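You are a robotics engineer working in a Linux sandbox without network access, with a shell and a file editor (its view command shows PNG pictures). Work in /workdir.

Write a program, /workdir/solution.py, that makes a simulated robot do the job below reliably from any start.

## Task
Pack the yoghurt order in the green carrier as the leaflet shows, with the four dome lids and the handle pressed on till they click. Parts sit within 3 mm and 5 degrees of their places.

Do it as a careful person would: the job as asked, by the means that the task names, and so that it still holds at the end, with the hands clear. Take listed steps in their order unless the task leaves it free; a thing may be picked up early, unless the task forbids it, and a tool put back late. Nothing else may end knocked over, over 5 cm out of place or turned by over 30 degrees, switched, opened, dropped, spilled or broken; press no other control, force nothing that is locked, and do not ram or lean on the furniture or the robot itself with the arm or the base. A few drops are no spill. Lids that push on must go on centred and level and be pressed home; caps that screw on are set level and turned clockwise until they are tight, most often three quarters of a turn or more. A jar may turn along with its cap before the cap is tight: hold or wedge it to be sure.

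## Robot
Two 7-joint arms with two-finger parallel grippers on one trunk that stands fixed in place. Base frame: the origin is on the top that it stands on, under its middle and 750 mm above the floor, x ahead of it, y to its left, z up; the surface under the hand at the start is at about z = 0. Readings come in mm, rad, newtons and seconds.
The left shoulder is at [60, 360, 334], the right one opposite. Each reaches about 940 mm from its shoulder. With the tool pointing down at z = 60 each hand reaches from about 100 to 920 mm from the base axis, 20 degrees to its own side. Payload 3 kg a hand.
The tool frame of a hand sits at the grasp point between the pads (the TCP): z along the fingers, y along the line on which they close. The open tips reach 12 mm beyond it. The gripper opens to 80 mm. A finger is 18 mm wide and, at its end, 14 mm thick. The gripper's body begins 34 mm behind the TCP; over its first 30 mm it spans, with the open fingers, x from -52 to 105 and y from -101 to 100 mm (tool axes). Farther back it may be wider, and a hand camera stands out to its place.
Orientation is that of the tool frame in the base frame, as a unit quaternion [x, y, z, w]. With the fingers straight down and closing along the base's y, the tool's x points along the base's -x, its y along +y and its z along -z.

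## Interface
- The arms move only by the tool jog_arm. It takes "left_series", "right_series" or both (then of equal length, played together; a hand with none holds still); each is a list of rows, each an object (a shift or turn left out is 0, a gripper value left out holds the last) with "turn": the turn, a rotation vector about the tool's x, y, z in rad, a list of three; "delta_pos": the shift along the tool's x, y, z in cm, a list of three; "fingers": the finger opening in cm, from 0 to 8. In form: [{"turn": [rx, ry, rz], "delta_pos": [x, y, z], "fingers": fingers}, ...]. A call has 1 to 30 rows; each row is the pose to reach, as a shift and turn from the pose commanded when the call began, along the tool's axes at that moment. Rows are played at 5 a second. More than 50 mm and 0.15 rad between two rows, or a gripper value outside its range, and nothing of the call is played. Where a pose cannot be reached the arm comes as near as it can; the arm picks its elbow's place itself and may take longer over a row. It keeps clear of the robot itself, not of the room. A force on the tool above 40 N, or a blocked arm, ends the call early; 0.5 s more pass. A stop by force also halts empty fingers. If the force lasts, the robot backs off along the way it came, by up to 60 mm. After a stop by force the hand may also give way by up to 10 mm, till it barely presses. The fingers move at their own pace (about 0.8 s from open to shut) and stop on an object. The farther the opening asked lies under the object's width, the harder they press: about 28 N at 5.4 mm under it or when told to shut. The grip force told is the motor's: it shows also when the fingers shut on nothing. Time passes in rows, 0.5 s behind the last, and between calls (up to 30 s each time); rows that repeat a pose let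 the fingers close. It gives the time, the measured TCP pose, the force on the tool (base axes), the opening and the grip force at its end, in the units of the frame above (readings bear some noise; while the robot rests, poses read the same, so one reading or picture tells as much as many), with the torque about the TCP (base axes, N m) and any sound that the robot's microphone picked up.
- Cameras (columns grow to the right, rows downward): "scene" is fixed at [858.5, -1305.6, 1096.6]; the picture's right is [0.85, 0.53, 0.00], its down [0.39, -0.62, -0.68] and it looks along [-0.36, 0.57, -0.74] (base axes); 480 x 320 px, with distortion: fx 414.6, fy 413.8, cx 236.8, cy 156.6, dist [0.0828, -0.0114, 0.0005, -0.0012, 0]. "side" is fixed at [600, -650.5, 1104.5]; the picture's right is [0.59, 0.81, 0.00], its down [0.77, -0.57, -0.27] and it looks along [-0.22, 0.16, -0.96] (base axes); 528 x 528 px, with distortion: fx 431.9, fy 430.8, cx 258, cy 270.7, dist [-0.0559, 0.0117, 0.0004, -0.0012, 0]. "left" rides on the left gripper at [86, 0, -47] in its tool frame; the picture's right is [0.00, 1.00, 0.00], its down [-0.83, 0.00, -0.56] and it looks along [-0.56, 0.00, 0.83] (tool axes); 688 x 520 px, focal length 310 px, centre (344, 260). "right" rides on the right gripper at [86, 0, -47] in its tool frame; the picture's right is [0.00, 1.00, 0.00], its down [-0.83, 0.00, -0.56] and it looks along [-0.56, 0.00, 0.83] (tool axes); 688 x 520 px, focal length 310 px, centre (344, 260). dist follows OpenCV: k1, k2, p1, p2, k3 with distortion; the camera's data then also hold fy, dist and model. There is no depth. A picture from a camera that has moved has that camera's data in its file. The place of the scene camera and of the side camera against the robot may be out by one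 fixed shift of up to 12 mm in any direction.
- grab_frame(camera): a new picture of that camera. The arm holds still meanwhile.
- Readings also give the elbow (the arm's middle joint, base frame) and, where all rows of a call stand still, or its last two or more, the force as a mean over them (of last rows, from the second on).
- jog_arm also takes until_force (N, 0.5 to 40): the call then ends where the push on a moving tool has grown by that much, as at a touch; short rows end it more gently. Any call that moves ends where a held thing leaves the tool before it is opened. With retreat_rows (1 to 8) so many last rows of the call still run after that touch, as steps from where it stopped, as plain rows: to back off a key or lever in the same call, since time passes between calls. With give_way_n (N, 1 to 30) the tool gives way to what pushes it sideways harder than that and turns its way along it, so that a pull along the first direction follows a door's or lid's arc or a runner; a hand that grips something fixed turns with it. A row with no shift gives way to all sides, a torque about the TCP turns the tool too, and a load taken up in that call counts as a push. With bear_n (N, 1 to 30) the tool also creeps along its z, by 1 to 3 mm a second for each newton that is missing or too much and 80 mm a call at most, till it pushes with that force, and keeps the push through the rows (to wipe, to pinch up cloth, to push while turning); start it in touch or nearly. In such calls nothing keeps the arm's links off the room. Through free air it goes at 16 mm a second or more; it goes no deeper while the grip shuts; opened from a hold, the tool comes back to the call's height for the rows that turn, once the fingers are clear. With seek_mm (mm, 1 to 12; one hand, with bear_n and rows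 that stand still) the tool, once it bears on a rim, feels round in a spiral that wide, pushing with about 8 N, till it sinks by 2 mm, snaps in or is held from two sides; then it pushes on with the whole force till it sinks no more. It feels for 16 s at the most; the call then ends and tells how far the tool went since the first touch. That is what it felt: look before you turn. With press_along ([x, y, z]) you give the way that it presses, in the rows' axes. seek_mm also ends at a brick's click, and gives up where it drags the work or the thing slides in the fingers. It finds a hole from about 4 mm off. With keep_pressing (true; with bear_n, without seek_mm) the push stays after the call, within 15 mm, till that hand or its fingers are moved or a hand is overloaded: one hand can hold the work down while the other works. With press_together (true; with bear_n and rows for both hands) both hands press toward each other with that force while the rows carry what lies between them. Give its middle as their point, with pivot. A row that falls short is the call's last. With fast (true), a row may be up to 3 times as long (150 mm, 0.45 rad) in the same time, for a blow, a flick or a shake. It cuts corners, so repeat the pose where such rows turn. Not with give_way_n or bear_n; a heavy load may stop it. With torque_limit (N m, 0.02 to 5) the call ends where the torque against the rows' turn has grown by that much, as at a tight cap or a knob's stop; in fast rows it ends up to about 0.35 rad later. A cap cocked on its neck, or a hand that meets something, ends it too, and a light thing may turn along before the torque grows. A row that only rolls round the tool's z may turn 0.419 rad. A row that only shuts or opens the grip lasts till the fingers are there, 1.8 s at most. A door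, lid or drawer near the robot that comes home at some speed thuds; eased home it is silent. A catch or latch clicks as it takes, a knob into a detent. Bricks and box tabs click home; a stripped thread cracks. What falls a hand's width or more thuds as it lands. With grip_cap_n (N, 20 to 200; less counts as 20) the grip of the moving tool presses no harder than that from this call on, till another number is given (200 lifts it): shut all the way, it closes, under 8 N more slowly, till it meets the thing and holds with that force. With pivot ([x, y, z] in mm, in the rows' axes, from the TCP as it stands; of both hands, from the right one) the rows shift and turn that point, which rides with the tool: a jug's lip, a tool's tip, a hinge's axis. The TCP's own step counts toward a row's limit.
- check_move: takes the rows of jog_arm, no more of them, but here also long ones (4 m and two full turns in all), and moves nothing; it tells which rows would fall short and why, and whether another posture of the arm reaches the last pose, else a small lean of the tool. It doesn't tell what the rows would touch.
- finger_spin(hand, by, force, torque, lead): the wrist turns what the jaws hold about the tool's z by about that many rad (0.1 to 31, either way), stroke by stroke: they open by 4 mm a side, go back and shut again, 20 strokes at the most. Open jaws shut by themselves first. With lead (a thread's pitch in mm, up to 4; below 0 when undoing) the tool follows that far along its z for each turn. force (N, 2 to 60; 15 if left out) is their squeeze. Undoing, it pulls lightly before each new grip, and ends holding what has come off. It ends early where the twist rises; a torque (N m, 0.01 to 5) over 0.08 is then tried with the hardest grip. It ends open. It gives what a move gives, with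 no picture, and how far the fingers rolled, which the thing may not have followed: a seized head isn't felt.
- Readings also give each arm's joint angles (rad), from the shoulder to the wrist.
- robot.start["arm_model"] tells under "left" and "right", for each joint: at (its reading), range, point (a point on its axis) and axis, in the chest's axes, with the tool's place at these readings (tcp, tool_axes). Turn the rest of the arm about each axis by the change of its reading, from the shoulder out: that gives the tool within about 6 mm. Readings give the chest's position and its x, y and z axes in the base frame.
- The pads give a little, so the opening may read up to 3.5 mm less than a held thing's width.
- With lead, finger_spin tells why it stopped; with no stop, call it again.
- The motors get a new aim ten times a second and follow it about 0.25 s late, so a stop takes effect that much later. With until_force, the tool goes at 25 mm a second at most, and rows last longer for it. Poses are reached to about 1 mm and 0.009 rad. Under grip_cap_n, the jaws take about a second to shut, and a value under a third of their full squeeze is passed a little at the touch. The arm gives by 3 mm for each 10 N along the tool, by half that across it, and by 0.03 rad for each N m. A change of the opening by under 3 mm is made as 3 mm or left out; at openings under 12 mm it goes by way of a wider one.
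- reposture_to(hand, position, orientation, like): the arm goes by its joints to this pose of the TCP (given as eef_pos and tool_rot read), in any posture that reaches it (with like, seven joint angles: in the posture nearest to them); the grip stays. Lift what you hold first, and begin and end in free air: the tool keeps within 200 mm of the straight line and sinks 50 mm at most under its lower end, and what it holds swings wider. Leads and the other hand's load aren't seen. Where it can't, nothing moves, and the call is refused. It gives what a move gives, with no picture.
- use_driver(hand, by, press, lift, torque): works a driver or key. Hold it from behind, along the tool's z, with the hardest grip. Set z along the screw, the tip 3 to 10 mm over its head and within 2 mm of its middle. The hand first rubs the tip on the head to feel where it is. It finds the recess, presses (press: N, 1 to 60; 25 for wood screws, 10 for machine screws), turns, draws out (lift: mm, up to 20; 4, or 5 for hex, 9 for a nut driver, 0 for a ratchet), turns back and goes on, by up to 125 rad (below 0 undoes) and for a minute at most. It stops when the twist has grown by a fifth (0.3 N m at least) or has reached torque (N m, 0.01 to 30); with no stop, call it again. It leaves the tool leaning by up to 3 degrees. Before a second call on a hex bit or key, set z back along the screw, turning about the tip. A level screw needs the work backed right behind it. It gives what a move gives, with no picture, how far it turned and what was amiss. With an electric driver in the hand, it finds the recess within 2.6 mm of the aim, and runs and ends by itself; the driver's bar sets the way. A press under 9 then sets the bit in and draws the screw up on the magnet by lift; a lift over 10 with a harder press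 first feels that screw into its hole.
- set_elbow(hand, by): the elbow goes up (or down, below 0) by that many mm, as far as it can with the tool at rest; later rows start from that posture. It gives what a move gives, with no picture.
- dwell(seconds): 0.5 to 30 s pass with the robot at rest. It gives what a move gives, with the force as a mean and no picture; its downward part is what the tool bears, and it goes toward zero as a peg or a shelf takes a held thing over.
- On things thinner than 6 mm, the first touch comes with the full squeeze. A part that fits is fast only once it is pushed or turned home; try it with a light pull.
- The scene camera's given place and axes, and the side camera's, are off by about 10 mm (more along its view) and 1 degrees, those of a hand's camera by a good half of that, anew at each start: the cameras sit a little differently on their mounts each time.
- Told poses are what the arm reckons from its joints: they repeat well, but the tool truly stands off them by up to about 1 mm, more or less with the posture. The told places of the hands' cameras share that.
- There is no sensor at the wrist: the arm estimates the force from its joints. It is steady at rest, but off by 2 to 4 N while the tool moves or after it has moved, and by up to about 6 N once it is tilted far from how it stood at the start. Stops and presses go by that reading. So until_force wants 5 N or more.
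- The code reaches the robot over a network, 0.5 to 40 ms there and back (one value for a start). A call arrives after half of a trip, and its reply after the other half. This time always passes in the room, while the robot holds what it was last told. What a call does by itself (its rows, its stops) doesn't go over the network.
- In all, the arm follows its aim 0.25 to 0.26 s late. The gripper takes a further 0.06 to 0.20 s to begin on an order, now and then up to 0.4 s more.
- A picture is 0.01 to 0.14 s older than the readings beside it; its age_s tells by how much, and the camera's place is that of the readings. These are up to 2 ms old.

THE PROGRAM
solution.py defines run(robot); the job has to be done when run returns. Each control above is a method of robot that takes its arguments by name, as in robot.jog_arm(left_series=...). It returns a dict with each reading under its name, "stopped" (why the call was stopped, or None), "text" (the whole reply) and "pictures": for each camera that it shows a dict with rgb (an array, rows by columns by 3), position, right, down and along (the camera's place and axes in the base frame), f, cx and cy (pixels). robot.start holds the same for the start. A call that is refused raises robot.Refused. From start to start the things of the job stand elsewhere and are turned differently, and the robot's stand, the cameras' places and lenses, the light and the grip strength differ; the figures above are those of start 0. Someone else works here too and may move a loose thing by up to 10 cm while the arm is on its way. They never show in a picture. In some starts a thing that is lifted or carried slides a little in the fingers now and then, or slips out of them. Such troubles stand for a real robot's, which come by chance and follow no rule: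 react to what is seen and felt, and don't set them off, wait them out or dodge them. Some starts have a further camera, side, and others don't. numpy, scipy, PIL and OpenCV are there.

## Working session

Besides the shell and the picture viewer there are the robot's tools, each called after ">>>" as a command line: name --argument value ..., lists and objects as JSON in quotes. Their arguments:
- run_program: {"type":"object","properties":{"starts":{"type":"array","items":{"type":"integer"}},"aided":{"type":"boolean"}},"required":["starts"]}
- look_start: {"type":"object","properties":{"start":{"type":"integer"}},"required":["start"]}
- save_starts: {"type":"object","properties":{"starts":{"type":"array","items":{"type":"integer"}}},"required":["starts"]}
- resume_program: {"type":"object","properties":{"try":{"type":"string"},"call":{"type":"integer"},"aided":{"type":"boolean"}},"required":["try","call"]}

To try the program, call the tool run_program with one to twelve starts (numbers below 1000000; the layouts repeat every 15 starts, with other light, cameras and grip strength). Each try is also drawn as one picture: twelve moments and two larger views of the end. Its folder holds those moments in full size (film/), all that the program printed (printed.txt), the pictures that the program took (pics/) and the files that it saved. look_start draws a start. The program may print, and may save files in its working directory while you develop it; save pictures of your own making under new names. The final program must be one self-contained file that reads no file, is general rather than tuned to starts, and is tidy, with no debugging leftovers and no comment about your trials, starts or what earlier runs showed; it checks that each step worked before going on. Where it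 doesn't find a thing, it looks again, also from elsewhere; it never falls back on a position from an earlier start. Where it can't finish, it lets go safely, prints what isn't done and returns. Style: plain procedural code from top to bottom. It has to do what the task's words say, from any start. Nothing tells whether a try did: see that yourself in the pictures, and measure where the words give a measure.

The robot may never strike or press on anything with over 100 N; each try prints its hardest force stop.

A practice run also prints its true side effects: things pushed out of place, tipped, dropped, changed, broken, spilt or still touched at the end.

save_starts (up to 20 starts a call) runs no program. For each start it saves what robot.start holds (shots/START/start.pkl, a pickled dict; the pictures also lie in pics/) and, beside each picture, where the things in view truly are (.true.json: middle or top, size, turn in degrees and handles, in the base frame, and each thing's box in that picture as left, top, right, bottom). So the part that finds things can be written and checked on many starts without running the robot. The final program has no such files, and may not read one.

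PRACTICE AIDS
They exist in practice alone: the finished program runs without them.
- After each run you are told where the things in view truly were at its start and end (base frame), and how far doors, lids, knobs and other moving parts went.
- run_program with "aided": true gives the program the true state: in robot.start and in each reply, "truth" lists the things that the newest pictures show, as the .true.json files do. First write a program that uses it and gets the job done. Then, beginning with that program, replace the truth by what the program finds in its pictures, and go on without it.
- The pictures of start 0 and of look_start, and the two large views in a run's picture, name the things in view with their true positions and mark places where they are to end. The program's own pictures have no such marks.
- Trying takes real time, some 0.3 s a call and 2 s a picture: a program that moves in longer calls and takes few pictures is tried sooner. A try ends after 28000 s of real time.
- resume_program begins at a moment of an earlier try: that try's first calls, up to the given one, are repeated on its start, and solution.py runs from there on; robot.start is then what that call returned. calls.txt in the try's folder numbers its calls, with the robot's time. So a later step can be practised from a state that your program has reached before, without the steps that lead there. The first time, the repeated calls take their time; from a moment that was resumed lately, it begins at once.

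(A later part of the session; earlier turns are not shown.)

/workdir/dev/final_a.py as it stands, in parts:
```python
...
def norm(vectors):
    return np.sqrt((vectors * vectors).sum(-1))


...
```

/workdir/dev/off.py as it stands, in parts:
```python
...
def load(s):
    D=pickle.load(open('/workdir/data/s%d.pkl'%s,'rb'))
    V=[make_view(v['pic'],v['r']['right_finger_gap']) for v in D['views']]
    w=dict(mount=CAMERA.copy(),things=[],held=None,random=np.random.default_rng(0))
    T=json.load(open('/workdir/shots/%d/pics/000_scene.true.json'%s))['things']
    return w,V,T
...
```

>>> run_program --starts '[1000,1001,1002,1003,1004,1005,1006,1007,1008,1009,1010,1011]'

```text
start 1000: the program ran to its end; ended at 709 s after 433 calls; force stops 0; side effects: none; picture: runs/032_start1000/film.png
truly, at the start (base frame, mm): pot carrier middle [395.0, -460.0, 25.0], turned 170.0 degrees; yoghurt pot middle [172.0, -652.0, 38.0], turned 107.0 degrees; granola tub middle [331.0, -257.0, 19.0], turned 60.0 degrees; birch spoon middle [259.0, -243.0, 62.0], turned 90.0 degrees; yoghurt pot middle [193.0, -557.0, 38.0], turned 83.0 degrees; berry tub middle [437.0, -278.0, 19.0], turned -172.0 degrees; birch spoon middle [259.0, -193.0, 62.0], turned 90.0 degrees; yoghurt pot middle [361.0, -644.0, 38.0], turned -22.0 degrees; granola tub middle [372.0, -109.0, 19.0], turned -169.0 degrees; birch spoon middle [258.0, -143.0, 62.0], turned 90.0 degrees; yoghurt pot middle [370.0, -752.0, 38.0], turned 98.0 degrees; berry tub middle [512.0, -10.0, 16.0], turned 43.0 degrees; birch spoon middle [258.0, -93.0, 62.0], turned 90.0 degrees; honey portion middle [547.0, -227.0, 17.0], turned 90.0 degrees; honey portion middle [418.0, 20.0, 17.0], turned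 6.0 degrees; dome lid middle [484.0, -653.0, 20.0], turned -4.0 degrees
truly, at the end (base frame, mm): pot carrier middle [394.0, -460.0, 25.0], turned 170.0 degrees; yoghurt pot middle [447.0, -423.0, 42.0], turned 164.0 degrees; granola tub middle [429.0, -512.0, 75.0], turned 10.0 degrees; birch spoon middle [484.0, -532.0, 64.0], turned -10.0 degrees; yoghurt pot middle [430.0, -512.0, 42.0], turned 111.0 degrees; berry tub middle [447.0, -423.0, 75.0], turned 165.0 degrees; birch spoon middle [503.0, -425.0, 64.0], turned 170.0 degrees; yoghurt pot middle [342.0, -497.0, 42.0], turned -15.0 degrees; granola tub middle [357.0, -408.0, 75.0], turned 121.0 degrees; birch spoon middle [285.0, -497.0, 64.0], turned -10.0 degrees; yoghurt pot middle [357.0, -408.0, 42.0], turned 83.0 degrees; berry tub middle [341.0, -498.0, 75.0], turned 2.0 degrees; birch spoon middle [305.0, -389.0, 64.0], turned -10.0 degrees; honey portion middle [494.0, -478.0, 43.0], turned -123.0 degrees; honey portion middle [295.0, -442.0, 43.0], turned 152.0 degrees; dome lid middle [447.0, -423.0, 80.0], turned 48.0 degrees
The order is packed.

start 1001: the program ran to its end; ended at 724 s after 430 calls; force stops 0; side effects: none; picture: runs/032_start1001/film.png
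truly, at the start (base frame, mm): pot carrier middle [362.0, -483.0, 25.0], turned 90.0 degrees; yoghurt pot middle [219.0, -460.0, 38.0], turned 24.0 degrees; granola tub middle [413.0, -283.0, 19.0], turned 90.0 degrees; birch spoon middle [314.0, -267.0, 62.0], turned 90.0 degrees; yoghurt pot middle [248.0, -743.0, 38.0], turned -138.0 degrees; berry tub middle [516.0, -351.0, 19.0], turned -35.0 degrees; birch spoon middle [314.0, -217.0, 62.0], turned 90.0 degrees; yoghurt pot middle [363.0, -668.0, 38.0], turned -170.0 degrees; granola tub middle [425.0, -185.0, 19.0], turned 43.0 degrees; birch spoon middle [314.0, -167.0, 62.0], turned 90.0 degrees; yoghurt pot middle [570.0, -723.0, 35.0], turned -27.0 degrees; berry tub middle [506.0, -192.0, 19.0], turned 90.0 degrees; birch spoon middle [315.0, -117.0, 62.0], turned 90.0 degrees; honey portion middle [388.0, -89.0, 31.0], turned -143.0 degrees; honey portion middle [534.0, -127.0, 31.0], turned 68.0 degrees; dome lid middle [546.0, -521.0, 20.0], turned -9.0 degrees
truly, at the end (base frame, mm): pot carrier middle [363.0, -484.0, 25.0], turned 89.0 degrees; yoghurt pot middle [408.0, -529.0, 42.0], turned 40.0 degrees; granola tub middle [318.0, -528.0, 75.0], turned 50.0 degrees; birch spoon middle [309.0, -383.0, 64.0], turned 90.0 degrees; yoghurt pot middle [318.0, -528.0, 42.0], turned -111.0 degrees; berry tub middle [319.0, -437.0, 75.0], turned -58.0 degrees; birch spoon middle [419.0, -383.0, 64.0], turned 89.0 degrees; yoghurt pot middle [409.0, -440.0, 42.0], turned -142.0 degrees; granola tub middle [409.0, -440.0, 75.0], turned 109.0 degrees; birch spoon middle [416.0, -586.0, 64.0], turned 87.0 degrees; yoghurt pot middle [319.0, -438.0, 42.0], turned 33.0 degrees; berry tub middle [408.0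, -529.0, 75.0], turned 38.0 degrees; birch spoon middle [307.0, -584.0, 64.0], turned -91.0 degrees; honey portion middle [364.0, -382.0, 43.0], turned -100.0 degrees; honey portion middle [362.0, -584.0, 43.0], turned -53.0 degrees; dome lid middle [409.0, -440.0, 80.0], turned 180.0 degrees
The order is packed.

start 1002: the program ran to its end; ended at 657 s after 405 calls; force stops 0; side effects: none; picture: runs/032_start1002/film.png
truly, at the start (base frame, mm): pot carrier middle [370.0, -509.0, 25.0], turned 90.0 degrees; yoghurt pot middle [123.0, -515.0, 30.0], turned 93.0 degrees; granola tub middle [550.0, -509.0, 19.0], turned -92.0 degrees; birch spoon middle [319.0, -294.0, 62.0], turned 90.0 degrees; yoghurt pot middle [247.0, -689.0, 38.0], turned 107.0 degrees; berry tub middle [539.0, -326.0, 19.0], turned 138.0 degrees; birch spoon middle [319.0, -244.0, 62.0], turned 90.0 degrees; yoghurt pot middle [414.0, -696.0, 38.0], turned 105.0 degrees; granola tub middle [433.0, -294.0, 19.0], turned 62.0 degrees; birch spoon middle [319.0, -194.0, 62.0], turned 90.0 degrees; yoghurt pot middle [416.0, -799.0, 38.0], turned -36.0 degrees; berry tub middle [563.0, -210.0, 19.0], turned 123.0 degrees; birch spoon middle [319.0, -144.0, 62.0], turned 90.0 degrees; honey portion middle [541.0, -34.0, 17.0], turned 0.0 degrees; honey portion middle [390.0, -109.0, 31.0], turned -25.0 degrees; dome lid middle [513.0, -650.0, 20.0], turned -139.0 degrees
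truly, at the end (base frame, mm): pot carrier middle [370.0, -508.0, 25.0], turned 90.0 degrees; yoghurt pot middle [415.0, -552.0, 42.0], turned 80.0 degrees; granola tub middle [416.0, -461.0, 75.0], turned 76.0 degrees; birch spoon middle [316.0, -407.0, 64.0], turned 90.0 degrees; yoghurt pot middle [415.0, -462.0, 42.0], turned 150.0 degrees; berry tub middle [324.0, -464.0, 75.0], turned 109.0 degrees; birch spoon middle [424.0, -609.0, 64.0], turned 90.0 degrees; yoghurt pot middle [326.0, -553.0, 42.0], turned 110.0 degrees; granola tub middle [325.0, -553.0, 75.0], turned 2.0 degrees; birch spoon middle [423.0, -407.0, 64.0], turned 90.0 degrees; yoghurt pot middle [325.0, -464.0, 42.0], turned -86.0 degrees; berry tub middle [415.0, -552.0, 75.0], turned 90.0 degrees; birch spoon middle [316.0, -609.0, 64.0], turned -90.0 degrees; honey portion middle [370.0, -609.0, 43.0], turned 24.0 degrees; honey portion middle [369.0, -407.0, 43.0], turned 20.0 degrees; dome lid middle [326.0, -553.0, 80.0], turned -141.0 degrees
The order is packed.

start 1003: the program ran to its end; ended at 786 s after 456 calls; force stops 0; side effects: none; picture: runs/032_start1003/film.png
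truly, at the start (base frame, mm): pot carrier middle [318.0, -455.0, 25.0], turned 90.0 degrees; yoghurt pot middle [193.0, -735.0, 38.0], turned 68.0 degrees; granola tub middle [367.0, -255.0, 19.0], turned 90.0 degrees; birch spoon middle [267.0, -241.0, 62.0], turned 90.0 degrees; yoghurt pot middle [277.0, -852.0, 38.0], turned -96.0 degrees; berry tub middle [505.0, -326.0, 19.0], turned -86.0 degrees; birch spoon middle [267.0, -191.0, 62.0], turned 90.0 degrees; yoghurt pot middle [323.0, -655.0, 38.0], turned 90.0 degrees; granola tub middle [392.0, -6.0, 16.0], turned 41.0 degrees; birch spoon middle [267.0, -141.0, 62.0], turned 90.0 degrees; yoghurt pot middle [342.0, -744.0, 38.0], turned -150.0 degrees; berry tub middle [495.0, -46.0, 19.0], turned -51.0 degrees; birch spoon middle [267.0, -91.0, 62.0], turned 90.0 degrees; honey portion middle [461.0, -242.0, 31.0], turned 18.0 degrees; honey portion middle [312.0, 17.0, 17.0], turned -177.0 degrees; dome lid middle [469.0, -464.0, 20.0], turned -121.0 degrees
truly, at the end (base frame, mm): pot carrier middle [317.0, -455.0, 25.0], turned 90.0 degrees; yoghurt pot middle [361.0, -411.0, 42.0], turned 122.0 degrees; granola tub middle [361.0, -411.0, 75.0], turned 57.0 degrees; birch spoon middle [372.0, -556.0, 64.0], turned 90.0 degrees; yoghurt pot middle [272.0, -501.0, 42.0], turned -63.0 degrees; berry tub middle [362.0, -499.0, 75.0], turned -110.0 degrees; birch spoon middle [263.0, -355.0, 64.0], turned 90.0 degrees; yoghurt pot middle [362.0, -500.0, 42.0], turned 106.0 degrees; granola tub middle [271.0, -501.0, 75.0], turned -20.0 degrees; birch spoon middle [372.0, -354.0, 64.0], turned 90.0 degrees; yoghurt pot middle [272.0, -410.0, 42.0], turned -138.0 degrees; berry tub middle [271.0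, -411.0, 75.0], turned -96.0 degrees; birch spoon middle [264.0, -557.0, 64.0], turned -90.0 degrees; honey portion middle [317.0, -355.0, 43.0], turned -1.0 degrees; honey portion middle [317.0, -556.0, 43.0], turned -127.0 degrees; dome lid middle [272.0, -410.0, 80.0], turned -146.0 degrees
The order is packed.

start 1004: the program ran to its end; ended at 662 s after 420 calls; force stops 0; side effects: none; picture: runs/032_start1004/film.png
truly, at the start (base frame, mm): pot carrier middle [402.0, -442.0, 25.0], turned -70.0 degrees; yoghurt pot middle [181.0, -566.0, 38.0], turned 62.0 degrees; granola tub middle [337.0, -242.0, 19.0], turned 92.0 degrees; birch spoon middle [237.0, -229.0, 62.0], turned 92.0 degrees; yoghurt pot middle [242.0, -751.0, 38.0], turned 11.0 degrees; berry tub middle [455.0, -246.0, 19.0], turned -4.0 degrees; birch spoon middle [236.0, -179.0, 62.0], turned 92.0 degrees; yoghurt pot middle [303.0, -643.0, 38.0], turned 92.0 degrees; granola tub middle [335.0, -150.0, 19.0], turned 92.0 degrees; birch spoon middle [234.0, -129.0, 62.0], turned 92.0 degrees; yoghurt pot middle [355.0, -739.0, 38.0], turned 177.0 degrees; berry tub middle [464.0, -152.0, 19.0], turned 33.0 degrees; birch spoon middle [233.0, -79.0, 62.0], turned 92.0 degrees; honey portion middle [373.0, -11.0, 31.0], turned 175.0 degrees; honey portion middle [354.0, -78.0, 31.0], turned -26.0 degrees; dome lid middle [433.0, -639.0, 20.0], turned 92.0 degrees
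truly, at the end (base frame, mm): pot carrier middle [404.0, -441.0, 25.0], turned -70.0 degrees; yoghurt pot middle [462.0, -468.0, 42.0], turned 108.0 degrees; granola tub middle [432.0, -382.0, 75.0], turned 65.0 degrees; birch spoon middle [489.0, -517.0, 64.0], turned 109.0 degrees; yoghurt pot middle [378.0, -498.0, 42.0], turned 43.0 degrees; berry tub middle [462.0, -468.0, 75.0], turned -42.0 degrees; birch spoon middle [387.0, -555.0, 64.0], turned 110.0 degrees; yoghurt pot middle [431.0, -382.0, 42.0], turned 154.0 degrees; granola tub middle [378.0, -497.0, 75.0], turned 15.0 degrees; birch spoon middle [421.0, -327.0, 64.0], turned 110.0 degrees; yoghurt pot middle [346.0, -413.0, 42.0], turned -149.0 degrees; berry tub middle [346.0, -413.0, 75.0], turned -12.0 degrees; birch spoon middle [318.0, -364.0, 64.0], turned 110.0 degrees; honey portion middle [439.0, -535.0, 43.0], turned 50.0 degrees; honey portion middle [370.0, -345.0, 43.0], turned -53.0 degrees; dome lid middle [378.0, -498.0, 80.0], turned 103.0 degrees
The order is packed.

start 1005: the program ran to its end; ended at 692 s after 421 calls; force stops 0; side effects: none; picture: runs/032_start1005/film.png
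truly, at the start (base frame, mm): pot carrier middle [363.0, -453.0, 25.0], turned 180.0 degrees; yoghurt pot middle [239.0, -776.0, 38.0], turned -170.0 degrees; granola tub middle [582.0, -78.0, 16.0], turned 133.0 degrees; birch spoon middle [320.0, -285.0, 62.0], turned 90.0 degrees; yoghurt pot middle [251.0, -619.0, 38.0], turned -94.0 degrees; berry tub middle [549.0, -423.0, 19.0], turned 169.0 degrees; birch spoon middle [320.0, -235.0, 62.0], turned 90.0 degrees; yoghurt pot middle [361.0, -673.0, 38.0], turned 96.0 degrees; granola tub middle [421.0, -271.0, 19.0], turned -105.0 degrees; birch spoon middle [320.0, -185.0, 62.0], turned 90.0 degrees; yoghurt pot middle [404.0, -824.0, 38.0], turned -175.0 degrees; berry tub middle [528.0, -175.0, 19.0], turned -81.0 degrees; birch spoon middle [320.0, -135.0, 62.0], turned 90.0 degrees; honey portion middle [454.0, -119.0, 31.0], turned -180.0 degrees; honey portion middle [524.0, -351.0, 31.0], turned -13.0 degrees; dome lid middle [570.0, -689.0, 19.0], turned 67.0 degrees
truly, at the end (base frame, mm): pot carrier middle [363.0, -453.0, 25.0], turned 180.0 degrees; yoghurt pot middle [409.0, -499.0, 42.0], turned -146.0 degrees; granola tub middle [409.0, -499.0, 75.0], turned 64.0 degrees; birch spoon middle [261.0, -508.0, 64.0], turned 0.0 degrees; yoghurt pot middle [318.0, -499.0, 42.0], turned -66.0 degrees; berry tub middle [317.0, -499.0, 75.0], turned 157.0 degrees; birch spoon middle [464.0, -509.0, 64.0], turned 0.0 degrees; yoghurt pot middle [408.0, -409.0, 42.0], turned 123.0 degrees; granola tub middle [318.0, -409.0, 75.0], turned -104.0 degrees; birch spoon middle [464.0, -399.0, 64.0], turned 0.0 degrees; yoghurt pot middle [319.0, -409.0, 42.0], turned -149.0 degrees; berry tub middle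 [407.0, -409.0, 75.0], turned -110.0 degrees; birch spoon middle [262.0, -396.0, 64.0], turned 0.0 degrees; honey portion middle [464.0, -454.0, 43.0], turned 142.0 degrees; honey portion middle [262.0, -453.0, 43.0], turned -14.0 degrees; dome lid middle [409.0, -499.0, 80.0], turned 74.0 degrees
The order is packed.

start 1006: the program ran to its end; ended at 716 s after 429 calls; force stops 0; side effects: none; picture: runs/032_start1006/film.png
truly, at the start (base frame, mm): pot carrier middle [361.0, -510.0, 25.0], turned 94.0 degrees; yoghurt pot middle [132.0, -495.0, 30.0], turned -123.0 degrees; granola tub middle [537.0, -374.0, 19.0], turned -107.0 degrees; birch spoon middle [296.0, -299.0, 62.0], turned 94.0 degrees; yoghurt pot middle [243.0, -794.0, 38.0], turned 176.0 degrees; berry tub middle [378.0, -301.0, 19.0], turned -59.0 degrees; birch spoon middle [292.0, -249.0, 62.0], turned 94.0 degrees; yoghurt pot middle [380.0, -709.0, 38.0], turned 94.0 degrees; granola tub middle [373.0, -57.0, 16.0], turned -172.0 degrees; birch spoon middle [289.0, -199.0, 62.0], turned 94.0 degrees; yoghurt pot middle [386.0, -804.0, 38.0], turned 94.0 degrees; berry tub middle [367.0, -134.0, 19.0], turned -80.0 degrees; birch spoon middle [285.0, -149.0, 62.0], turned 94.0 degrees; honey portion middle [403.0, -213.0, 31.0], turned 135.0 degrees; honey portion middle [499.0, -96.0, 31.0], turned 88.0 degrees; dome lid middle [566.0, -503.0, 18.0], turned 105.0 degrees
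truly, at the end (base frame, mm): pot carrier middle [361.0, -510.0, 25.0], turned 94.0 degrees; yoghurt pot middle [409.0, -551.0, 42.0], turned -128.0 degrees; granola tub middle [402.0, -462.0, 75.0], turned -128.0 degrees; birch spoon middle [421.0, -608.0, 64.0], turned 94.0 degrees; yoghurt pot middle [320.0, -558.0, 42.0], turned -170.0 degrees; berry tub middle [408.0, -551.0, 75.0], turned -126.0 degrees; birch spoon middle [409.0, -406.0, 64.0], turned 94.0 degrees; yoghurt pot middle [403.0, -462.0, 42.0], turned 120.0 degrees; granola tub middle [320.0, -557.0, 75.0], turned 128.0 degrees; birch spoon middle [312.0, -615.0, 64.0], turned 94.0 degrees; yoghurt pot middle [314.0, -469.0, 42.0], turned 86.0 degrees; berry tub middle [314.0, -468.0, 75.0], turned -140.0 degrees; birch spoon middle [298.0, -414.0, 64.0], turned 94.0 degrees; honey portion middle [355.0, -409.0, 43.0], turned 130.0 degrees; honey portion middle [368.0, -611.0, 43.0], turned -28.0 degrees; dome lid middle [409.0, -551.0, 80.0], turned 88.0 degrees
The order is packed.

start 1007: the program ran to its end; ended at 777 s after 458 calls; force stops 0; side effects: none; picture: runs/032_start1007/film.png
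truly, at the start (base frame, mm): pot carrier middle [363.0, -426.0, 25.0], turned 160.0 degrees; yoghurt pot middle [145.0, -615.0, 25.0], turned -79.0 degrees; granola tub middle [343.0, -197.0, 19.0], turned 76.0 degrees; birch spoon middle [266.0, -212.0, 62.0], turned 93.0 degrees; yoghurt pot middle [241.0, -811.0, 38.0], turned -28.0 degrees; berry tub middle [504.0, -236.0, 19.0], turned 112.0 degrees; birch spoon middle [263.0, -162.0, 62.0], turned 93.0 degrees; yoghurt pot middle [356.0, -637.0, 38.0], turned 111.0 degrees; granola tub middle [517.0, -28.0, 16.0], turned 166.0 degrees; birch spoon middle [261.0, -112.0, 62.0], turned 93.0 degrees; yoghurt pot middle [363.0, -735.0, 38.0], turned 173.0 degrees; berry tub middle [355.0, -94.0, 19.0], turned -119.0 degrees; birch spoon middle [258.0, -62.0, 62.0], turned 93.0 degrees; honey portion middle [351.0, -1.0, 31.0], turned -79.0 degrees; honey portion middle [429.0, -199.0, 31.0], turned 39.0 degrees; dome lid middle [472.0, -617.0, 20.0], turned 93.0 degrees
truly, at the end (base frame, mm): pot carrier middle [362.0, -425.0, 25.0], turned 160.0 degrees; yoghurt pot middle [421.0, -399.0, 42.0], turned -13.0 degrees; granola tub middle [389.0, -482.0, 75.0], turned 23.0 degrees; birch spoon middle [287.0, -339.0, 64.0], turned 160.0 degrees; yoghurt pot middle [336.0, -366.0, 42.0], turned 30.0 degrees; berry tub middle [304.0, -451.0, 75.0], turned 75.0 degrees; birch spoon middle [477.0, -409.0, 64.0], turned -20.0 degrees; yoghurt pot middle [389.0, -482.0, 42.0], turned 127.0 degrees; granola tub middle [336.0, -366.0, 75.0], turned 125.0 degrees; birch spoon middle [438.0, -512.0, 64.0], turned -20.0 degrees; yoghurt pot middle [304.0, -452.0, 42.0], turned -173.0 degrees; berry tub middle [422.0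, -398.0, 75.0], turned -154.0 degrees; birch spoon middle [249.0, -442.0, 64.0], turned -20.0 degrees; honey portion middle [457.0, -459.0, 43.0], turned -164.0 degrees; honey portion middle [267.0, -391.0, 43.0], turned -6.0 degrees; dome lid middle [336.0, -366.0, 80.0], turned 131.0 degrees
The order is packed.

start 1008: the program ran to its end; ended at 771 s after 466 calls; force stops 0; side effects: none; picture: runs/032_start1008/film.png
truly, at the start (base frame, mm): pot carrier middle [316.0, -489.0, 25.0], turned 176.0 degrees; yoghurt pot middle [230.0, -647.0, 38.0], turned 90.0 degrees; granola tub middle [508.0, -351.0, 19.0], turned 178.0 degrees; yoghurt pot middle [196.0, -741.0, 38.0], turned 30.0 degrees; berry tub middle [345.0, -253.0, 19.0], turned 37.0 degrees; yoghurt pot middle [309.0, -631.0, 38.0], turned -80.0 degrees; granola tub middle [332.0, 0.0, 16.0], turned 1.0 degrees; yoghurt pot middle [359.0, -758.0, 38.0], turned -9.0 degrees; berry tub middle [523.0, -120.0, 17.0], turned 34.0 degrees; honey portion middle [341.0, -93.0, 31.0], turned -74.0 degrees; honey portion middle [467.0, 22.0, 17.0], turned -178.0 degrees; dome lid middle [525.0, -534.0, 18.0], turned -67.0 degrees; dome lid middle [452.0, -692.0, 20.0], turned -23.0 degrees; dome lid middle [502.0, -832.0, 20.0], turned 110.0 degrees; dome lid middle [357.0, -879.0, 20.0], turned -101.0 degrees; carrier handle middle [208.0, -157.0, 82.0], turned 90.0 degrees
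truly, at the end (base frame, mm): pot carrier middle [317.0, -489.0, 25.0], turned 175.0 degrees; yoghurt pot middle [365.0, -447.0, 42.0], turned 136.0 degrees; granola tub middle [358.0, -536.0, 75.0], turned 147.0 degrees; birch spoon middle [211.0, -536.0, 64.0], turned -5.0 degrees; yoghurt pot middle [358.0, -537.0, 42.0], turned 71.0 degrees; berry tub middle [269.0, -530.0, 75.0], turned -10.0 degrees; birch spoon middle [413.0, -553.0, 64.0], turned -4.0 degrees; yoghurt pot middle [269.0, -530.0, 42.0], turned -87.0 degrees; granola tub middle [277.0, -440.0, 75.0], turned -61.0 degrees; birch spoon middle [422.0, -442.0, 64.0], turned -4.0 degrees; yoghurt pot middle [276.0, -440.0, 42.0], turned 25.0 degrees; berry tub middle [364.0, -447.0, 75.0], turned -17.0 degrees; birch spoon middle [220.0, -426.0, 64.0], turned -5.0 degrees; honey portion middle [417.0, -497.0, 43.0], turned 179.0 degrees; honey portion middle [216.0, -481.0, 43.0], turned -146.0 degrees; dome lid middle [358.0, -537.0, 80.0], turned -70.0 degrees
The order is packed.

start 1009: the program ran to its end; ended at 818 s after 477 calls; force stops 0; side effects: none; picture: runs/032_start1009/film.png
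truly, at the start (base frame, mm): pot carrier middle [323.0, -461.0, 25.0], turned 90.0 degrees; yoghurt pot middle [127.0, -837.0, 25.0], turned -81.0 degrees; granola tub middle [482.0, -520.0, 19.0], turned -93.0 degrees; birch spoon middle [275.0, -246.0, 62.0], turned 90.0 degrees; yoghurt pot middle [273.0, -910.0, 35.0], turned -176.0 degrees; berry tub middle [480.0, -376.0, 19.0], turned 123.0 degrees; birch spoon middle [275.0, -196.0, 62.0], turned 90.0 degrees; yoghurt pot middle [361.0, -652.0, 38.0], turned 87.0 degrees; granola tub middle [468.0, -52.0, 19.0], turned -143.0 degrees; birch spoon middle [275.0, -146.0, 62.0], turned 90.0 degrees; yoghurt pot middle [354.0, -740.0, 38.0], turned -62.0 degrees; berry tub middle [475.0, -245.0, 19.0], turned -21.0 degrees; birch spoon middle [276.0, -96.0, 62.0], turned 90.0 degrees; honey portion middle [350.0, -54.0, 31.0], turned 110.0 degrees; honey portion middle [384.0, -288.0, 31.0], turned 113.0 degrees; dome lid middle [524.0, -667.0, 18.0], turned 70.0 degrees
truly, at the end (base frame, mm): pot carrier middle [323.0, -461.0, 25.0], turned 90.0 degrees; yoghurt pot middle [367.0, -506.0, 42.0], turned -52.0 degrees; granola tub middle [277.0, -506.0, 75.0], turned -76.0 degrees; birch spoon middle [269.0, -360.0, 64.0], turned 90.0 degrees; yoghurt pot middle [278.0, -415.0, 42.0], turned -140.0 degrees; berry tub middle [367.0, -506.0, 75.0], turned 105.0 degrees; birch spoon middle [380.0, -360.0, 64.0], turned 89.0 degrees; yoghurt pot middle [277.0, -506.0, 42.0], turned 104.0 degrees; granola tub middle [369.0, -416.0, 75.0], turned 167.0 degrees; birch spoon middle [377.0, -562.0, 64.0], turned 90.0 degrees; yoghurt pot middle [369.0, -416.0, 42.0], turned -33.0 degrees; berry tub middle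 [278.0, -415.0, 75.0], turned -51.0 degrees; birch spoon middle [267.0, -562.0, 64.0], turned -90.0 degrees; honey portion middle [323.0, -360.0, 43.0], turned 63.0 degrees; honey portion middle [322.0, -562.0, 43.0], turned -37.0 degrees; dome lid middle [369.0, -416.0, 80.0], turned 76.0 degrees
The order is packed.

start 1010: the program ran to its end; ended at 692 s after 421 calls; force stops 0; side effects: none; picture: runs/032_start1010/film.png
truly, at the start (base frame, mm): pot carrier middle [370.0, -500.0, 25.0], turned 90.0 degrees; yoghurt pot middle [233.0, -564.0, 38.0], turned -69.0 degrees; granola tub middle [420.0, -300.0, 19.0], turned 90.0 degrees; birch spoon middle [320.0, -285.0, 62.0], turned 90.0 degrees; yoghurt pot middle [288.0, -821.0, 38.0], turned 101.0 degrees; berry tub middle [494.0, -245.0, 19.0], turned 170.0 degrees; birch spoon middle [320.0, -235.0, 62.0], turned 90.0 degrees; yoghurt pot middle [534.0, -500.0, 38.0], turned 71.0 degrees; granola tub middle [508.0, -56.0, 17.0], turned 148.0 degrees; birch spoon middle [320.0, -185.0, 62.0], turned 90.0 degrees; yoghurt pot middle [376.0, -779.0, 38.0], turned 85.0 degrees; berry tub middle [520.0, -402.0, 19.0], turned -43.0 degrees; birch spoon middle [320.0, -135.0, 62.0], turned 90.0 degrees; honey portion middle [390.0, -69.0, 31.0], turned -67.0 degrees; honey portion middle [501.0, -143.0, 31.0], turned 178.0 degrees; dome lid middle [515.0, -657.0, 20.0], turned -62.0 degrees
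truly, at the end (base frame, mm): pot carrier middle [371.0, -501.0, 25.0], turned 90.0 degrees; yoghurt pot middle [417.0, -546.0, 42.0], turned -69.0 degrees; granola tub middle [326.0, -547.0, 75.0], turned 51.0 degrees; birch spoon middle [425.0, -602.0, 64.0], turned 90.0 degrees; yoghurt pot middle [416.0, -456.0, 42.0], turned 141.0 degrees; berry tub middle [417.0, -547.0, 75.0], turned 123.0 degrees; birch spoon middle [424.0, -400.0, 64.0], turned 90.0 degrees; yoghurt pot middle [325.0, -456.0, 42.0], turned 60.0 degrees; granola tub middle [416.0, -456.0, 75.0], turned 85.0 degrees; birch spoon middle [315.0, -602.0, 64.0], turned 90.0 degrees; yoghurt pot middle [326.0, -547.0, 42.0], turned 91.0 degrees; berry tub middle [325.0, -456.0, 75.0], turned -51.0 degrees; birch spoon middle [317.0, -400.0, 64.0], turned 90.0 degrees; honey portion middle [372.0, -602.0, 43.0], turned -158.0 degrees; honey portion middle [371.0, -400.0, 43.0], turned 137.0 degrees; dome lid middle [325.0, -456.0, 80.0], turned -55.0 degrees
The order is packed.

start 1011: the program ran to its end; ended at 705 s after 441 calls; force stops 0; side effects: none; picture: runs/032_start1011/film.png
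truly, at the start (base frame, mm): pot carrier middle [447.0, -455.0, 25.0], turned -4.0 degrees; yoghurt pot middle [273.0, -812.0, 38.0], turned -109.0 degrees; granola tub middle [564.0, -216.0, 16.0], turned -106.0 degrees; yoghurt pot middle [255.0, -529.0, 38.0], turned -88.0 degrees; berry tub middle [564.0, -308.0, 16.0], turned 120.0 degrees; birch spoon middle [307.0, -238.0, 62.0], turned 91.0 degrees; yoghurt pot middle [373.0, -610.0, 38.0], turned -135.0 degrees; granola tub middle [385.0, -210.0, 19.0], turned -126.0 degrees; birch spoon middle [307.0, -188.0, 62.0], turned 91.0 degrees; yoghurt pot middle [377.0, -714.0, 38.0], turned -48.0 degrees; berry tub middle [552.0, -53.0, 16.0], turned -72.0 degrees; birch spoon middle [307.0, -138.0, 62.0], turned 91.0 degrees; honey portion middle [374.0, -78.0, 31.0], turned -172.0 degrees; honey portion middle [467.0, -143.0, 31.0], turned 94.0 degrees; dome lid middle [487.0, -638.0, 20.0], turned 99.0 degrees; dome lid middle [473.0, -756.0, 20.0], turned 115.0 degrees
truly, at the end (base frame, mm): pot carrier middle [447.0, -453.0, 25.0], turned -4.0 degrees; yoghurt pot middle [496.0, -411.0, 42.0], turned -57.0 degrees; granola tub middle [406.0, -404.0, 75.0], turned -131.0 degrees; birch spoon middle [544.0, -514.0, 64.0], turned -4.0 degrees; yoghurt pot middle [489.0, -500.0, 42.0], turned -68.0 degrees; berry tub middle [399.0, -495.0, 75.0], turned 97.0 degrees; birch spoon middle [343.0, -501.0, 64.0], turned -4.0 degrees; yoghurt pot middle [399.0, -495.0, 42.0], turned -85.0 degrees; granola tub middle [490.0, -500.0, 75.0], turned -123.0 degrees; birch spoon middle [552.0, -405.0, 64.0], turned -5.0 degrees; yoghurt pot middle [406.0, -404.0, 42.0], turned -60.0 degrees; berry tub middle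 [497.0, -412.0, 75.0], turned -11.0 degrees; birch spoon middle [350.0, -393.0, 64.0], turned -4.0 degrees; honey portion middle [548.0, -461.0, 43.0], turned 177.0 degrees; honey portion middle [347.0, -446.0, 43.0], turned 61.0 degrees; dome lid middle [496.0, -411.0, 80.0], turned 87.0 degrees
The order is packed.
```

```bash
cd /workdir; ls runs/032_start1000 runs/032_start1000/pics | head -30; head -12 runs/032_start1000/calls.txt | cut -c1-250; cat dev/t76.py; python3 - <<'EOF'
import cv2,glob,numpy as np
ims=[]
for d in sorted(glob.glob('/workdir/runs/032_*')):
    f=sorted(glob.glob(d+'/pics/*right.png'))[-1];im=cv2.imread(f)[60:400,110:580]
    im=(255*(im/255.)**0.75).astype(np.uint8)
    cv2.putText(im,d[-4:],(4,20),0,.7,(0,255,255),2);ims.append(im)
cv2.imwrite('/workdir/pics/m.png',np.vstack([np.hstack(ims[i:i+3]) for i in range(0,12,3)]))
EOF
```

```text
runs/032_start1000:
calls.txt
film
film.png
pics
printed.txt
solution.py

runs/032_start1000/pics:
000_left.json
000_left.png
000_right.json
000_right.png
000_scene.json
000_scene.png
000_side.json
000_side.png
008_right.json
008_right.png
011_right.json
011_right.png
013_right.json
013_right.png
015_right.json
015_right.png
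018_right.json
018_right.png
020_right.json
020_right.png
022_right.json
1 0.8 s jog_arm
2 1.5 s jog_arm
3 2.2 s jog_arm
4 5.9 s jog_arm
5 7.8 s reposture_to
6 10.7 s reposture_to
7 10.7 s grab_frame
8 12.4 s reposture_to
9 12.4 s grab_frame
10 14.2 s reposture_to
11 14.2 s grab_frame
12 16.1 s reposture_to
# end deviations from the truth of the last view: t76.py 'glob'
import pickle,glob,sys,numpy as np,collections
S={'yoghurt pot':([(45*i,45*j) for i in(1,-1) for j in (1,-1)],42),'honey portion':([(101,0),(-101,0)],43),'birch spoon':([(101*i,55*j) for i in(1,-1) for j in (1,-1)],64),
'berry tub':([(45,45),(-45,-45)],75),'granola tub':([(45,-45),(-45,45)],75),'dome lid':([(45*i,45*j) for i in(1,-1) for j in (1,-1)],80)}
R=collections.defaultdict(list)
for d in sorted(sum([glob.glob('runs/'+g) for g in sys.argv[1:]],[])):
    if 'packed.' not in open(d+'/printed.txt').read(): continue
    T=pickle.load(open(sorted(glob.glob(d+'/v*.pkl'))[-1],'rb'))['truth']
    c=[t for t in T if t['name']=='pot carrier'][0]
    if not R: print(c)
    a=np.radians(c.get('yaw',c.get('turn',0)));M=np.array([[np.cos(a),np.sin(a)],[-np.sin(a),np.cos(a)]])
    for t in T:
        if t['name'] in S:
            p=M@(np.array(t['centre'])-c['centre'])[:2];e=min((p-s for s in np.array(S[t['name']][0])),key=np.linalg.norm)
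            R[t['name']].append((np.linalg.norm(e),abs(t['centre'][2]-S[t['name']][1]),t.get('tilt',0),d[5:]))
for k,a in R.items(): print(k,len(a),'xy',[(round(x[0],1),x[3]) for x in sorted(a,key=lambda x:-x[0])[:3]],'z',round(max(x[1] for x in a),1),'tilt',sorted(x[2] for x in a)[-5:])
```

View /workdir/pics/m.png

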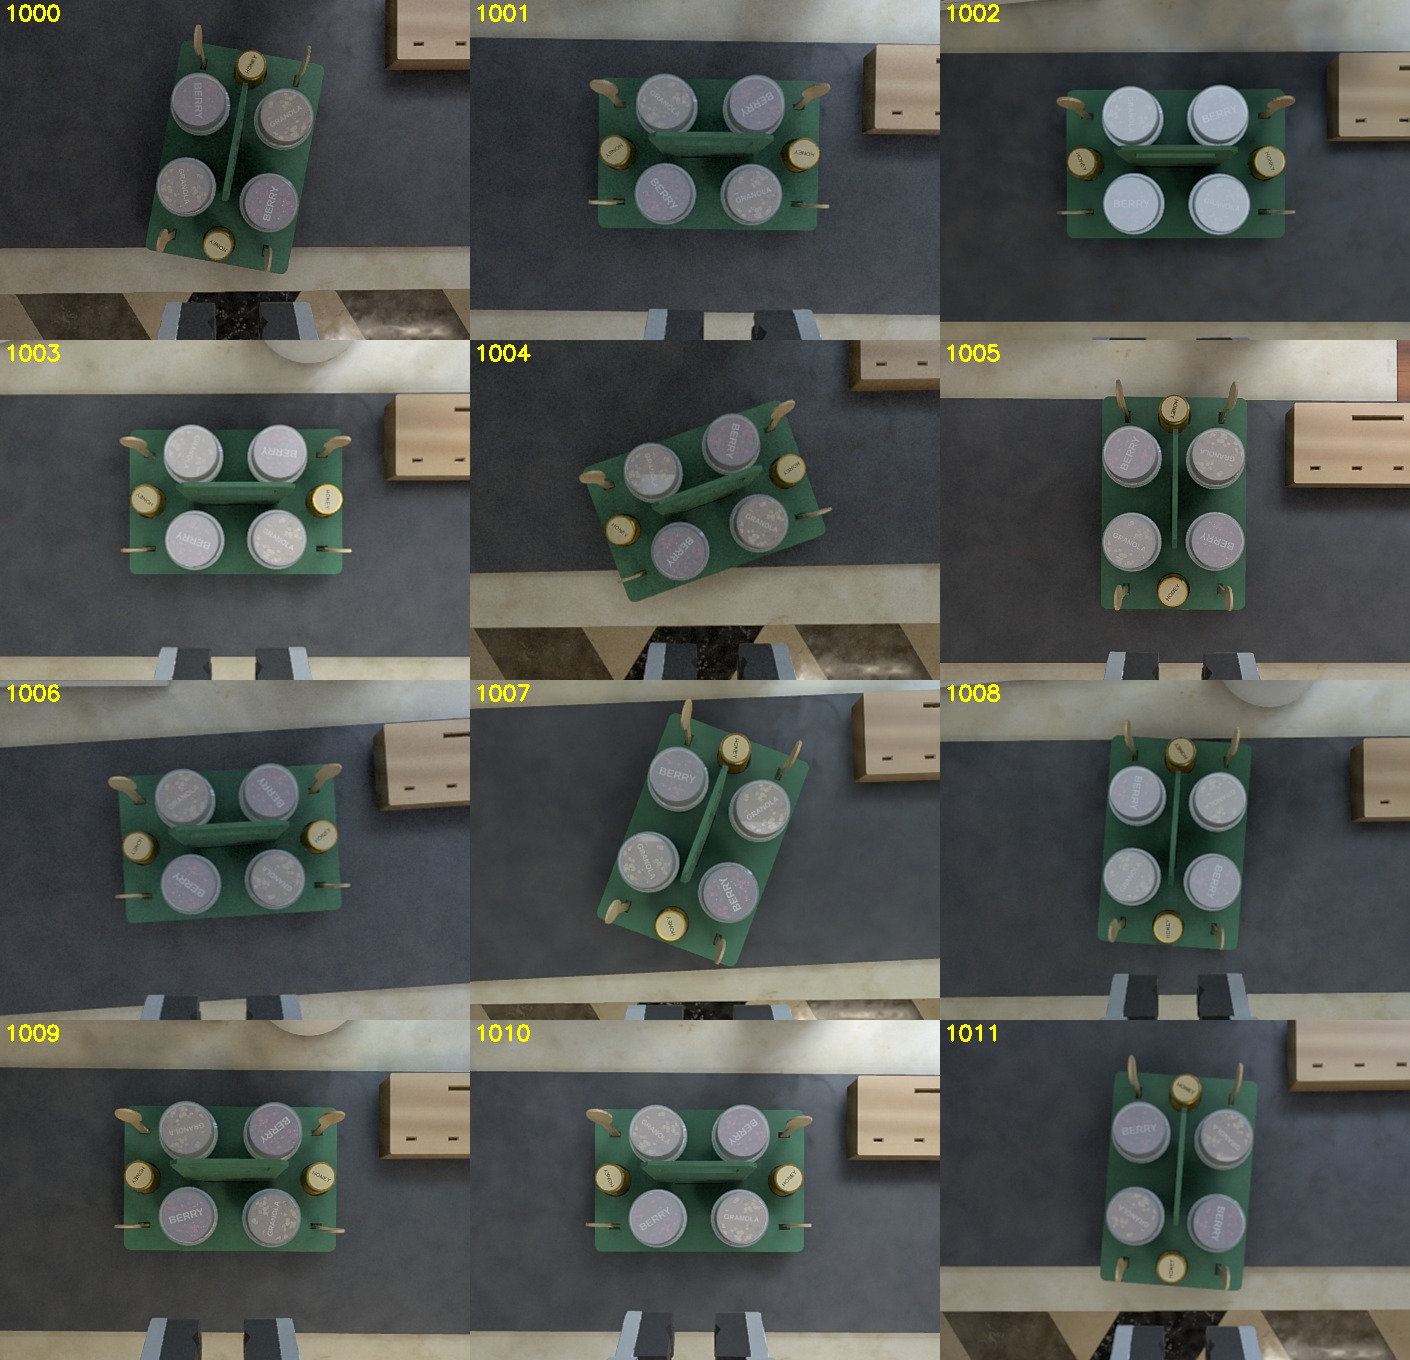

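```bash
cd /workdir; cat > dev/t80.py <<'EOF'
# end deviations from transcribed true end positions; carrier yaw refined within its rounding
import numpy as np,sys
SEATS=[(45*i,45*j) for i in(1,-1) for j in(1,-1)]+[(101,0),(-101,0)]+[(101*i,55*j) for i in(1,-1) for j in(1,-1)]
for l in sys.stdin:
    a=[float(x) for x in l.split()];n,cx,cy,yaw=a[:4];P=np.array(a[4:]).reshape(-1,2)-[cx,cy]
    r=np.radians(yaw);Q=P@np.array([[np.cos(r),-np.sin(r)],[np.sin(r),np.cos(r)]])
    e=np.linalg.norm(Q[:,None]-np.array(SEATS),axis=2).min(1)
    print(int(n),len(P),'worst %.1f'%e.max(),'berry ok',all(Q[[4,10]].prod(1)>0),'granola ok',all(Q[[1,7]].prod(1)<0))
EOF
python3 dev/t80.py <<'EOF'
1000 394 -460 170 447 -423 429 -512 484 -532 430 -512 447 -423 503 -425 342 -497 357 -408 285 -497 357 -408 341 -498 305 -389 494 -478 295 -442 447 -423
1001 363 -484 89 408 -529 318 -528 309 -383 318 -528 319 -437 419 -383 409 -440 409 -440 416 -586 319 -438 408 -529 307 -584 364 -382 362 -584 409 -440
1002 370 -508 90 415 -552 416 -461 316 -407 415 -462 324 -464 424 -609 326 -553 325 -553 423 -407 325 -464 415 -552 316 -609 370 -609 369 -407 326 -553
1003 317 -455 90 361 -411 361 -411 372 -556 272 -501 362 -499 263 -355 362 -500 271 -501 372 -354 272 -410 271 -411 264 -557 317 -355 317 -556 272 -410
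1004 404 -441 -70 462 -468 432 -382 489 -517 378 -498 462 -468 387 -555 431 -382 378 -497 421 -327 346 -413 346 -413 318 -364 439 -535 370 -345 378 -498
1005 363 -453 180 409 -499 409 -499 261 -508 318 -499 317 -499 464 -509 408 -409 318 -409 464 -399 319 -409 407 -409 262 -396 464 -454 262 -453 409 -499
1006 361 -510 94 409 -551 402 -462 421 -608 320 -558 408 -551 409 -406 403 -462 320 -557 312 -615 314 -469 314 -468 298 -414 355 -409 368 -611 409 -551
1007 362 -425 160 421 -399 389 -482 287 -339 336 -366 304 -451 477 -409 389 -482 336 -366 438 -512 304 -452 422 -398 249 -442 457 -459 267 -391 336 -366
1008 317 -489 175 365 -447 358 -536 211 -536 358 -537 269 -530 413 -553 269 -530 277 -440 422 -442 276 -440 364 -447 220 -426 417 -497 216 -481 358 -537
1009 323 -461 90 367 -506 277 -506 269 -360 278 -415 367 -506 380 -360 277 -506 369 -416 377 -562 369 -416 278 -415 267 -562 323 -360 322 -562 369 -416
1010 371 -501 90 417 -546 326 -547 425 -602 416 -456 417 -547 424 -400 325 -456 416 -456 315 -602 326 -547 325 -456 317 -400 372 -602 371 -400 325 -456
1011 447 -453 -4 496 -411 406 -404 544 -514 489 -500 399 -495 343 -501 399 -495 490 -500 552 -405 406 -404 497 -412 350 -393 548 -461 347 -446 496 -411
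EOF
cat dev/off.py | head -40; cat dev/t75.py | head -30; grep -l "uniform" dev/t*.py; python3 - <<'EOF'
import pickle,glob,numpy as np
seen={}
for d in sorted(glob.glob('/workdir/runs/0[23][13]_*')+glob.glob('/workdir/runs/014_*')):
    n=int(d.split('start')[1])%15
    fs=sorted(glob.glob(d+'/v*.pkl'))
    if n in seen or len(fs)<60: continue
    for f in fs[15:]:
        s=pickle.load(open(f,'rb'))['state']
        if 'slots' in s: break
    seen[n]=f
    o=[]
    for k in('carrier','rack','leaflet'):
        p=[t for t in s['things'] if t['kind']==k][0]['pose'];o.append('%s %4.0f %4.0f %4.0f'%(k,p[0,3],p[1,3],np.degrees(np.arctan2(p[1,0],p[0,0]))))
    print(n,*o,sep=' | ')
pickle.dump(seen,open('/workdir/data/layouts.pkl','wb'))
EOF
```

```text
1000 15 worst 1.7 berry ok True granola ok True
1001 15 worst 1.3 berry ok True granola ok True
1002 15 worst 2.2 berry ok True granola ok True
1003 15 worst 2.2 berry ok True granola ok True
1004 15 worst 1.9 berry ok True granola ok True
1005 15 worst 2.0 berry ok True granola ok True
1006 15 worst 2.2 berry ok True granola ok True
1007 15 worst 2.3 berry ok True granola ok True
1008 15 worst 2.1 berry ok True granola ok True
1009 15 worst 2.0 berry ok True granola ok True
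1010 15 worst 2.0 berry ok True granola ok True
1011 15 worst 2.1 berry ok True granola ok True
import pickle,time,sys,json,glob
for f in sorted(glob.glob(__import__('os').environ.get('SRC','/workdir/src')+'/[a-y]_*.py')): exec(compile(open(f).read(),f,'exec'))
np.set_printoptions(precision=2,suppress=True,linewidth=200)
cv2.setNumThreads(1)
def load(s):
    D=pickle.load(open('/workdir/data/s%d.pkl'%s,'rb'))
    V=[make_view(v['pic'],v['r']['right_finger_gap']) for v in D['views']]
    w=dict(mount=CAMERA.copy(),things=[],held=None,random=np.random.default_rng(0))
    T=json.load(open('/workdir/shots/%d/pics/000_scene.true.json'%s))['things']
    return w,V,T
def draw(w,view,things,sc=2,ctr=None,half=None,col=(255,0,0),others=()):
    rgb=(255*(view['rgb']/255.)**0.75).astype('uint8')
    if ctr is None: M=np.array([[sc,0,0],[0,sc,0.]]);size=(int(688*sc),int(520*sc))
    else:
        u=project(w,view,np.array([ctr],float))[0];M=np.array([[sc,0,half*sc-u[0]*sc],[0,sc,half*sc-u[1]*sc]]);size=(int(2*half*sc),)*2
    im=cv2.warpAffine(rgb,M,size,flags=cv2.INTER_CUBIC)
    for t in things:
        P=carried(t['pose'],edges(t['kind'],(np.linalg.inv(t['pose'])@camera_pose(w,view))[:3,3])[0])
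        P=P[in_sight(w,dict(view,held=[]),P,[o for o in others if o is not t])]
        if len(P)==0: continue
        for u in project(w,view,P):
            u=M@np.r_[u,1]
            if np.abs(u).max()<5000: cv2.circle(im,(int(round(u[0]*16)),int(round(u[1]*16))),12,col,-1,cv2.LINE_AA,4)
    return im
def sheet(ims,n,f='/workdir/pics/m.png'):
    ims=list(ims)
    while len(ims)%n: ims.append(ims[0]*0)
    cv2.imwrite(f,np.vstack([np.hstack(ims[i:i+n]) for i in range(0,len(ims),n)])[...,::-1])
def yaw_of(P): return np.degrees(np.arctan2(P[1,0],P[0,0]))
def pk(f):
    d=pickle.load(open(f,'rb'));return make_view(d['pic'],d['r']['right_finger_gap'])
VERB=False
def trace(*a):
    if VERB: print('   ',*a)
NAME={'pot':'yoghurt pot','berry':'berry tub','granola':'granola tub','honey':'honey portion','lid':'dome lid','spoon':'birch spoon','carrier':'pot carrier'}
def report(w,T):
    out=[]
    for kind in COUNTS:
        txt=kind[:3]+':'
        for t in things_of(w,kind):
# plans for loose flat parts in a recorded state: run:start,view,kind
exec(open('dev/off.py').read())
for a in sys.argv[1:]:
    run,n,kind=a.split(',');w,_,T=rv(run,int(n));refresh_obstacles(w);t0=time.time()
    for t in unpacked(w,kind):
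        if 'seat' in t: continue
        step=[s for s in STEPS if s[0][0]==kind][0];o=[]
        for k,seat in open_seats(w,step)[:1]+[(kind,None)]:
            p=plan_transfer(w,t,[seat_goal(w,kind,seat)] if seat else spare_goals(w,t),55)
            if p:
                z=p['grip']['pose'][:3,2];o.append('%.0f l%.0f%s d%d %s %s'%(p['cost'],np.degrees(np.arctan2(-z[1]-z[0],-z[2])),'F'*('feels' in p['grip']),p['place']['drop'],block_of(p['place']['goal']),p['joints']))
            else: o.append('-')
        print(a,centre(t),t['pose'][:3,2],o,'%.0f s'%(time.time()-t0))
dev/t51.py
0 | carrier  362 -452   -0 | rack  289 -210   90 | leaflet  135 -713    5
1 | carrier  362 -510   94 | rack  260 -226   94 | leaflet  165 -800    1
2 | carrier  364 -426  160 | rack  232 -138   93 | leaflet   85 -711  -12
3 | carrier  316 -489  176 | rack  238 -157   90 | leaflet  102 -742    4
4 | carrier  322 -460   89 | rack  244 -171   90 | leaflet  102 -680   -4
5 | carrier  371 -501   90 | rack  290 -210   90 | leaflet  127 -671    3
6 | carrier  447 -453  176 | rack  276 -212   90 | leaflet  162 -817   -7
7 | carrier  361 -449   92 | rack  271 -165   92 | leaflet  144 -680   10
8 | carrier  309 -452   90 | rack  227 -162   90 | leaflet   79 -685  -10
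10 | carrier  397 -461  170 | rack  229 -168   90 | leaflet   77 -706   -3
12 | carrier  370 -506   90 | rack  288 -219   90 | leaflet  176 -812    6
14 | carrier  402 -442  110 | rack  204 -155   91 | leaflet   81 -684   -9
13 | carrier  318 -455   90 | rack  238 -166   90 | leaflet   81 -657   14
11 | carrier  362 -483   90 | rack  284 -192   90 | leaflet  129 -738   -3
9 | carrier  320 -450   90 | rack  240 -159   90 | leaflet  123 -744   -1
```

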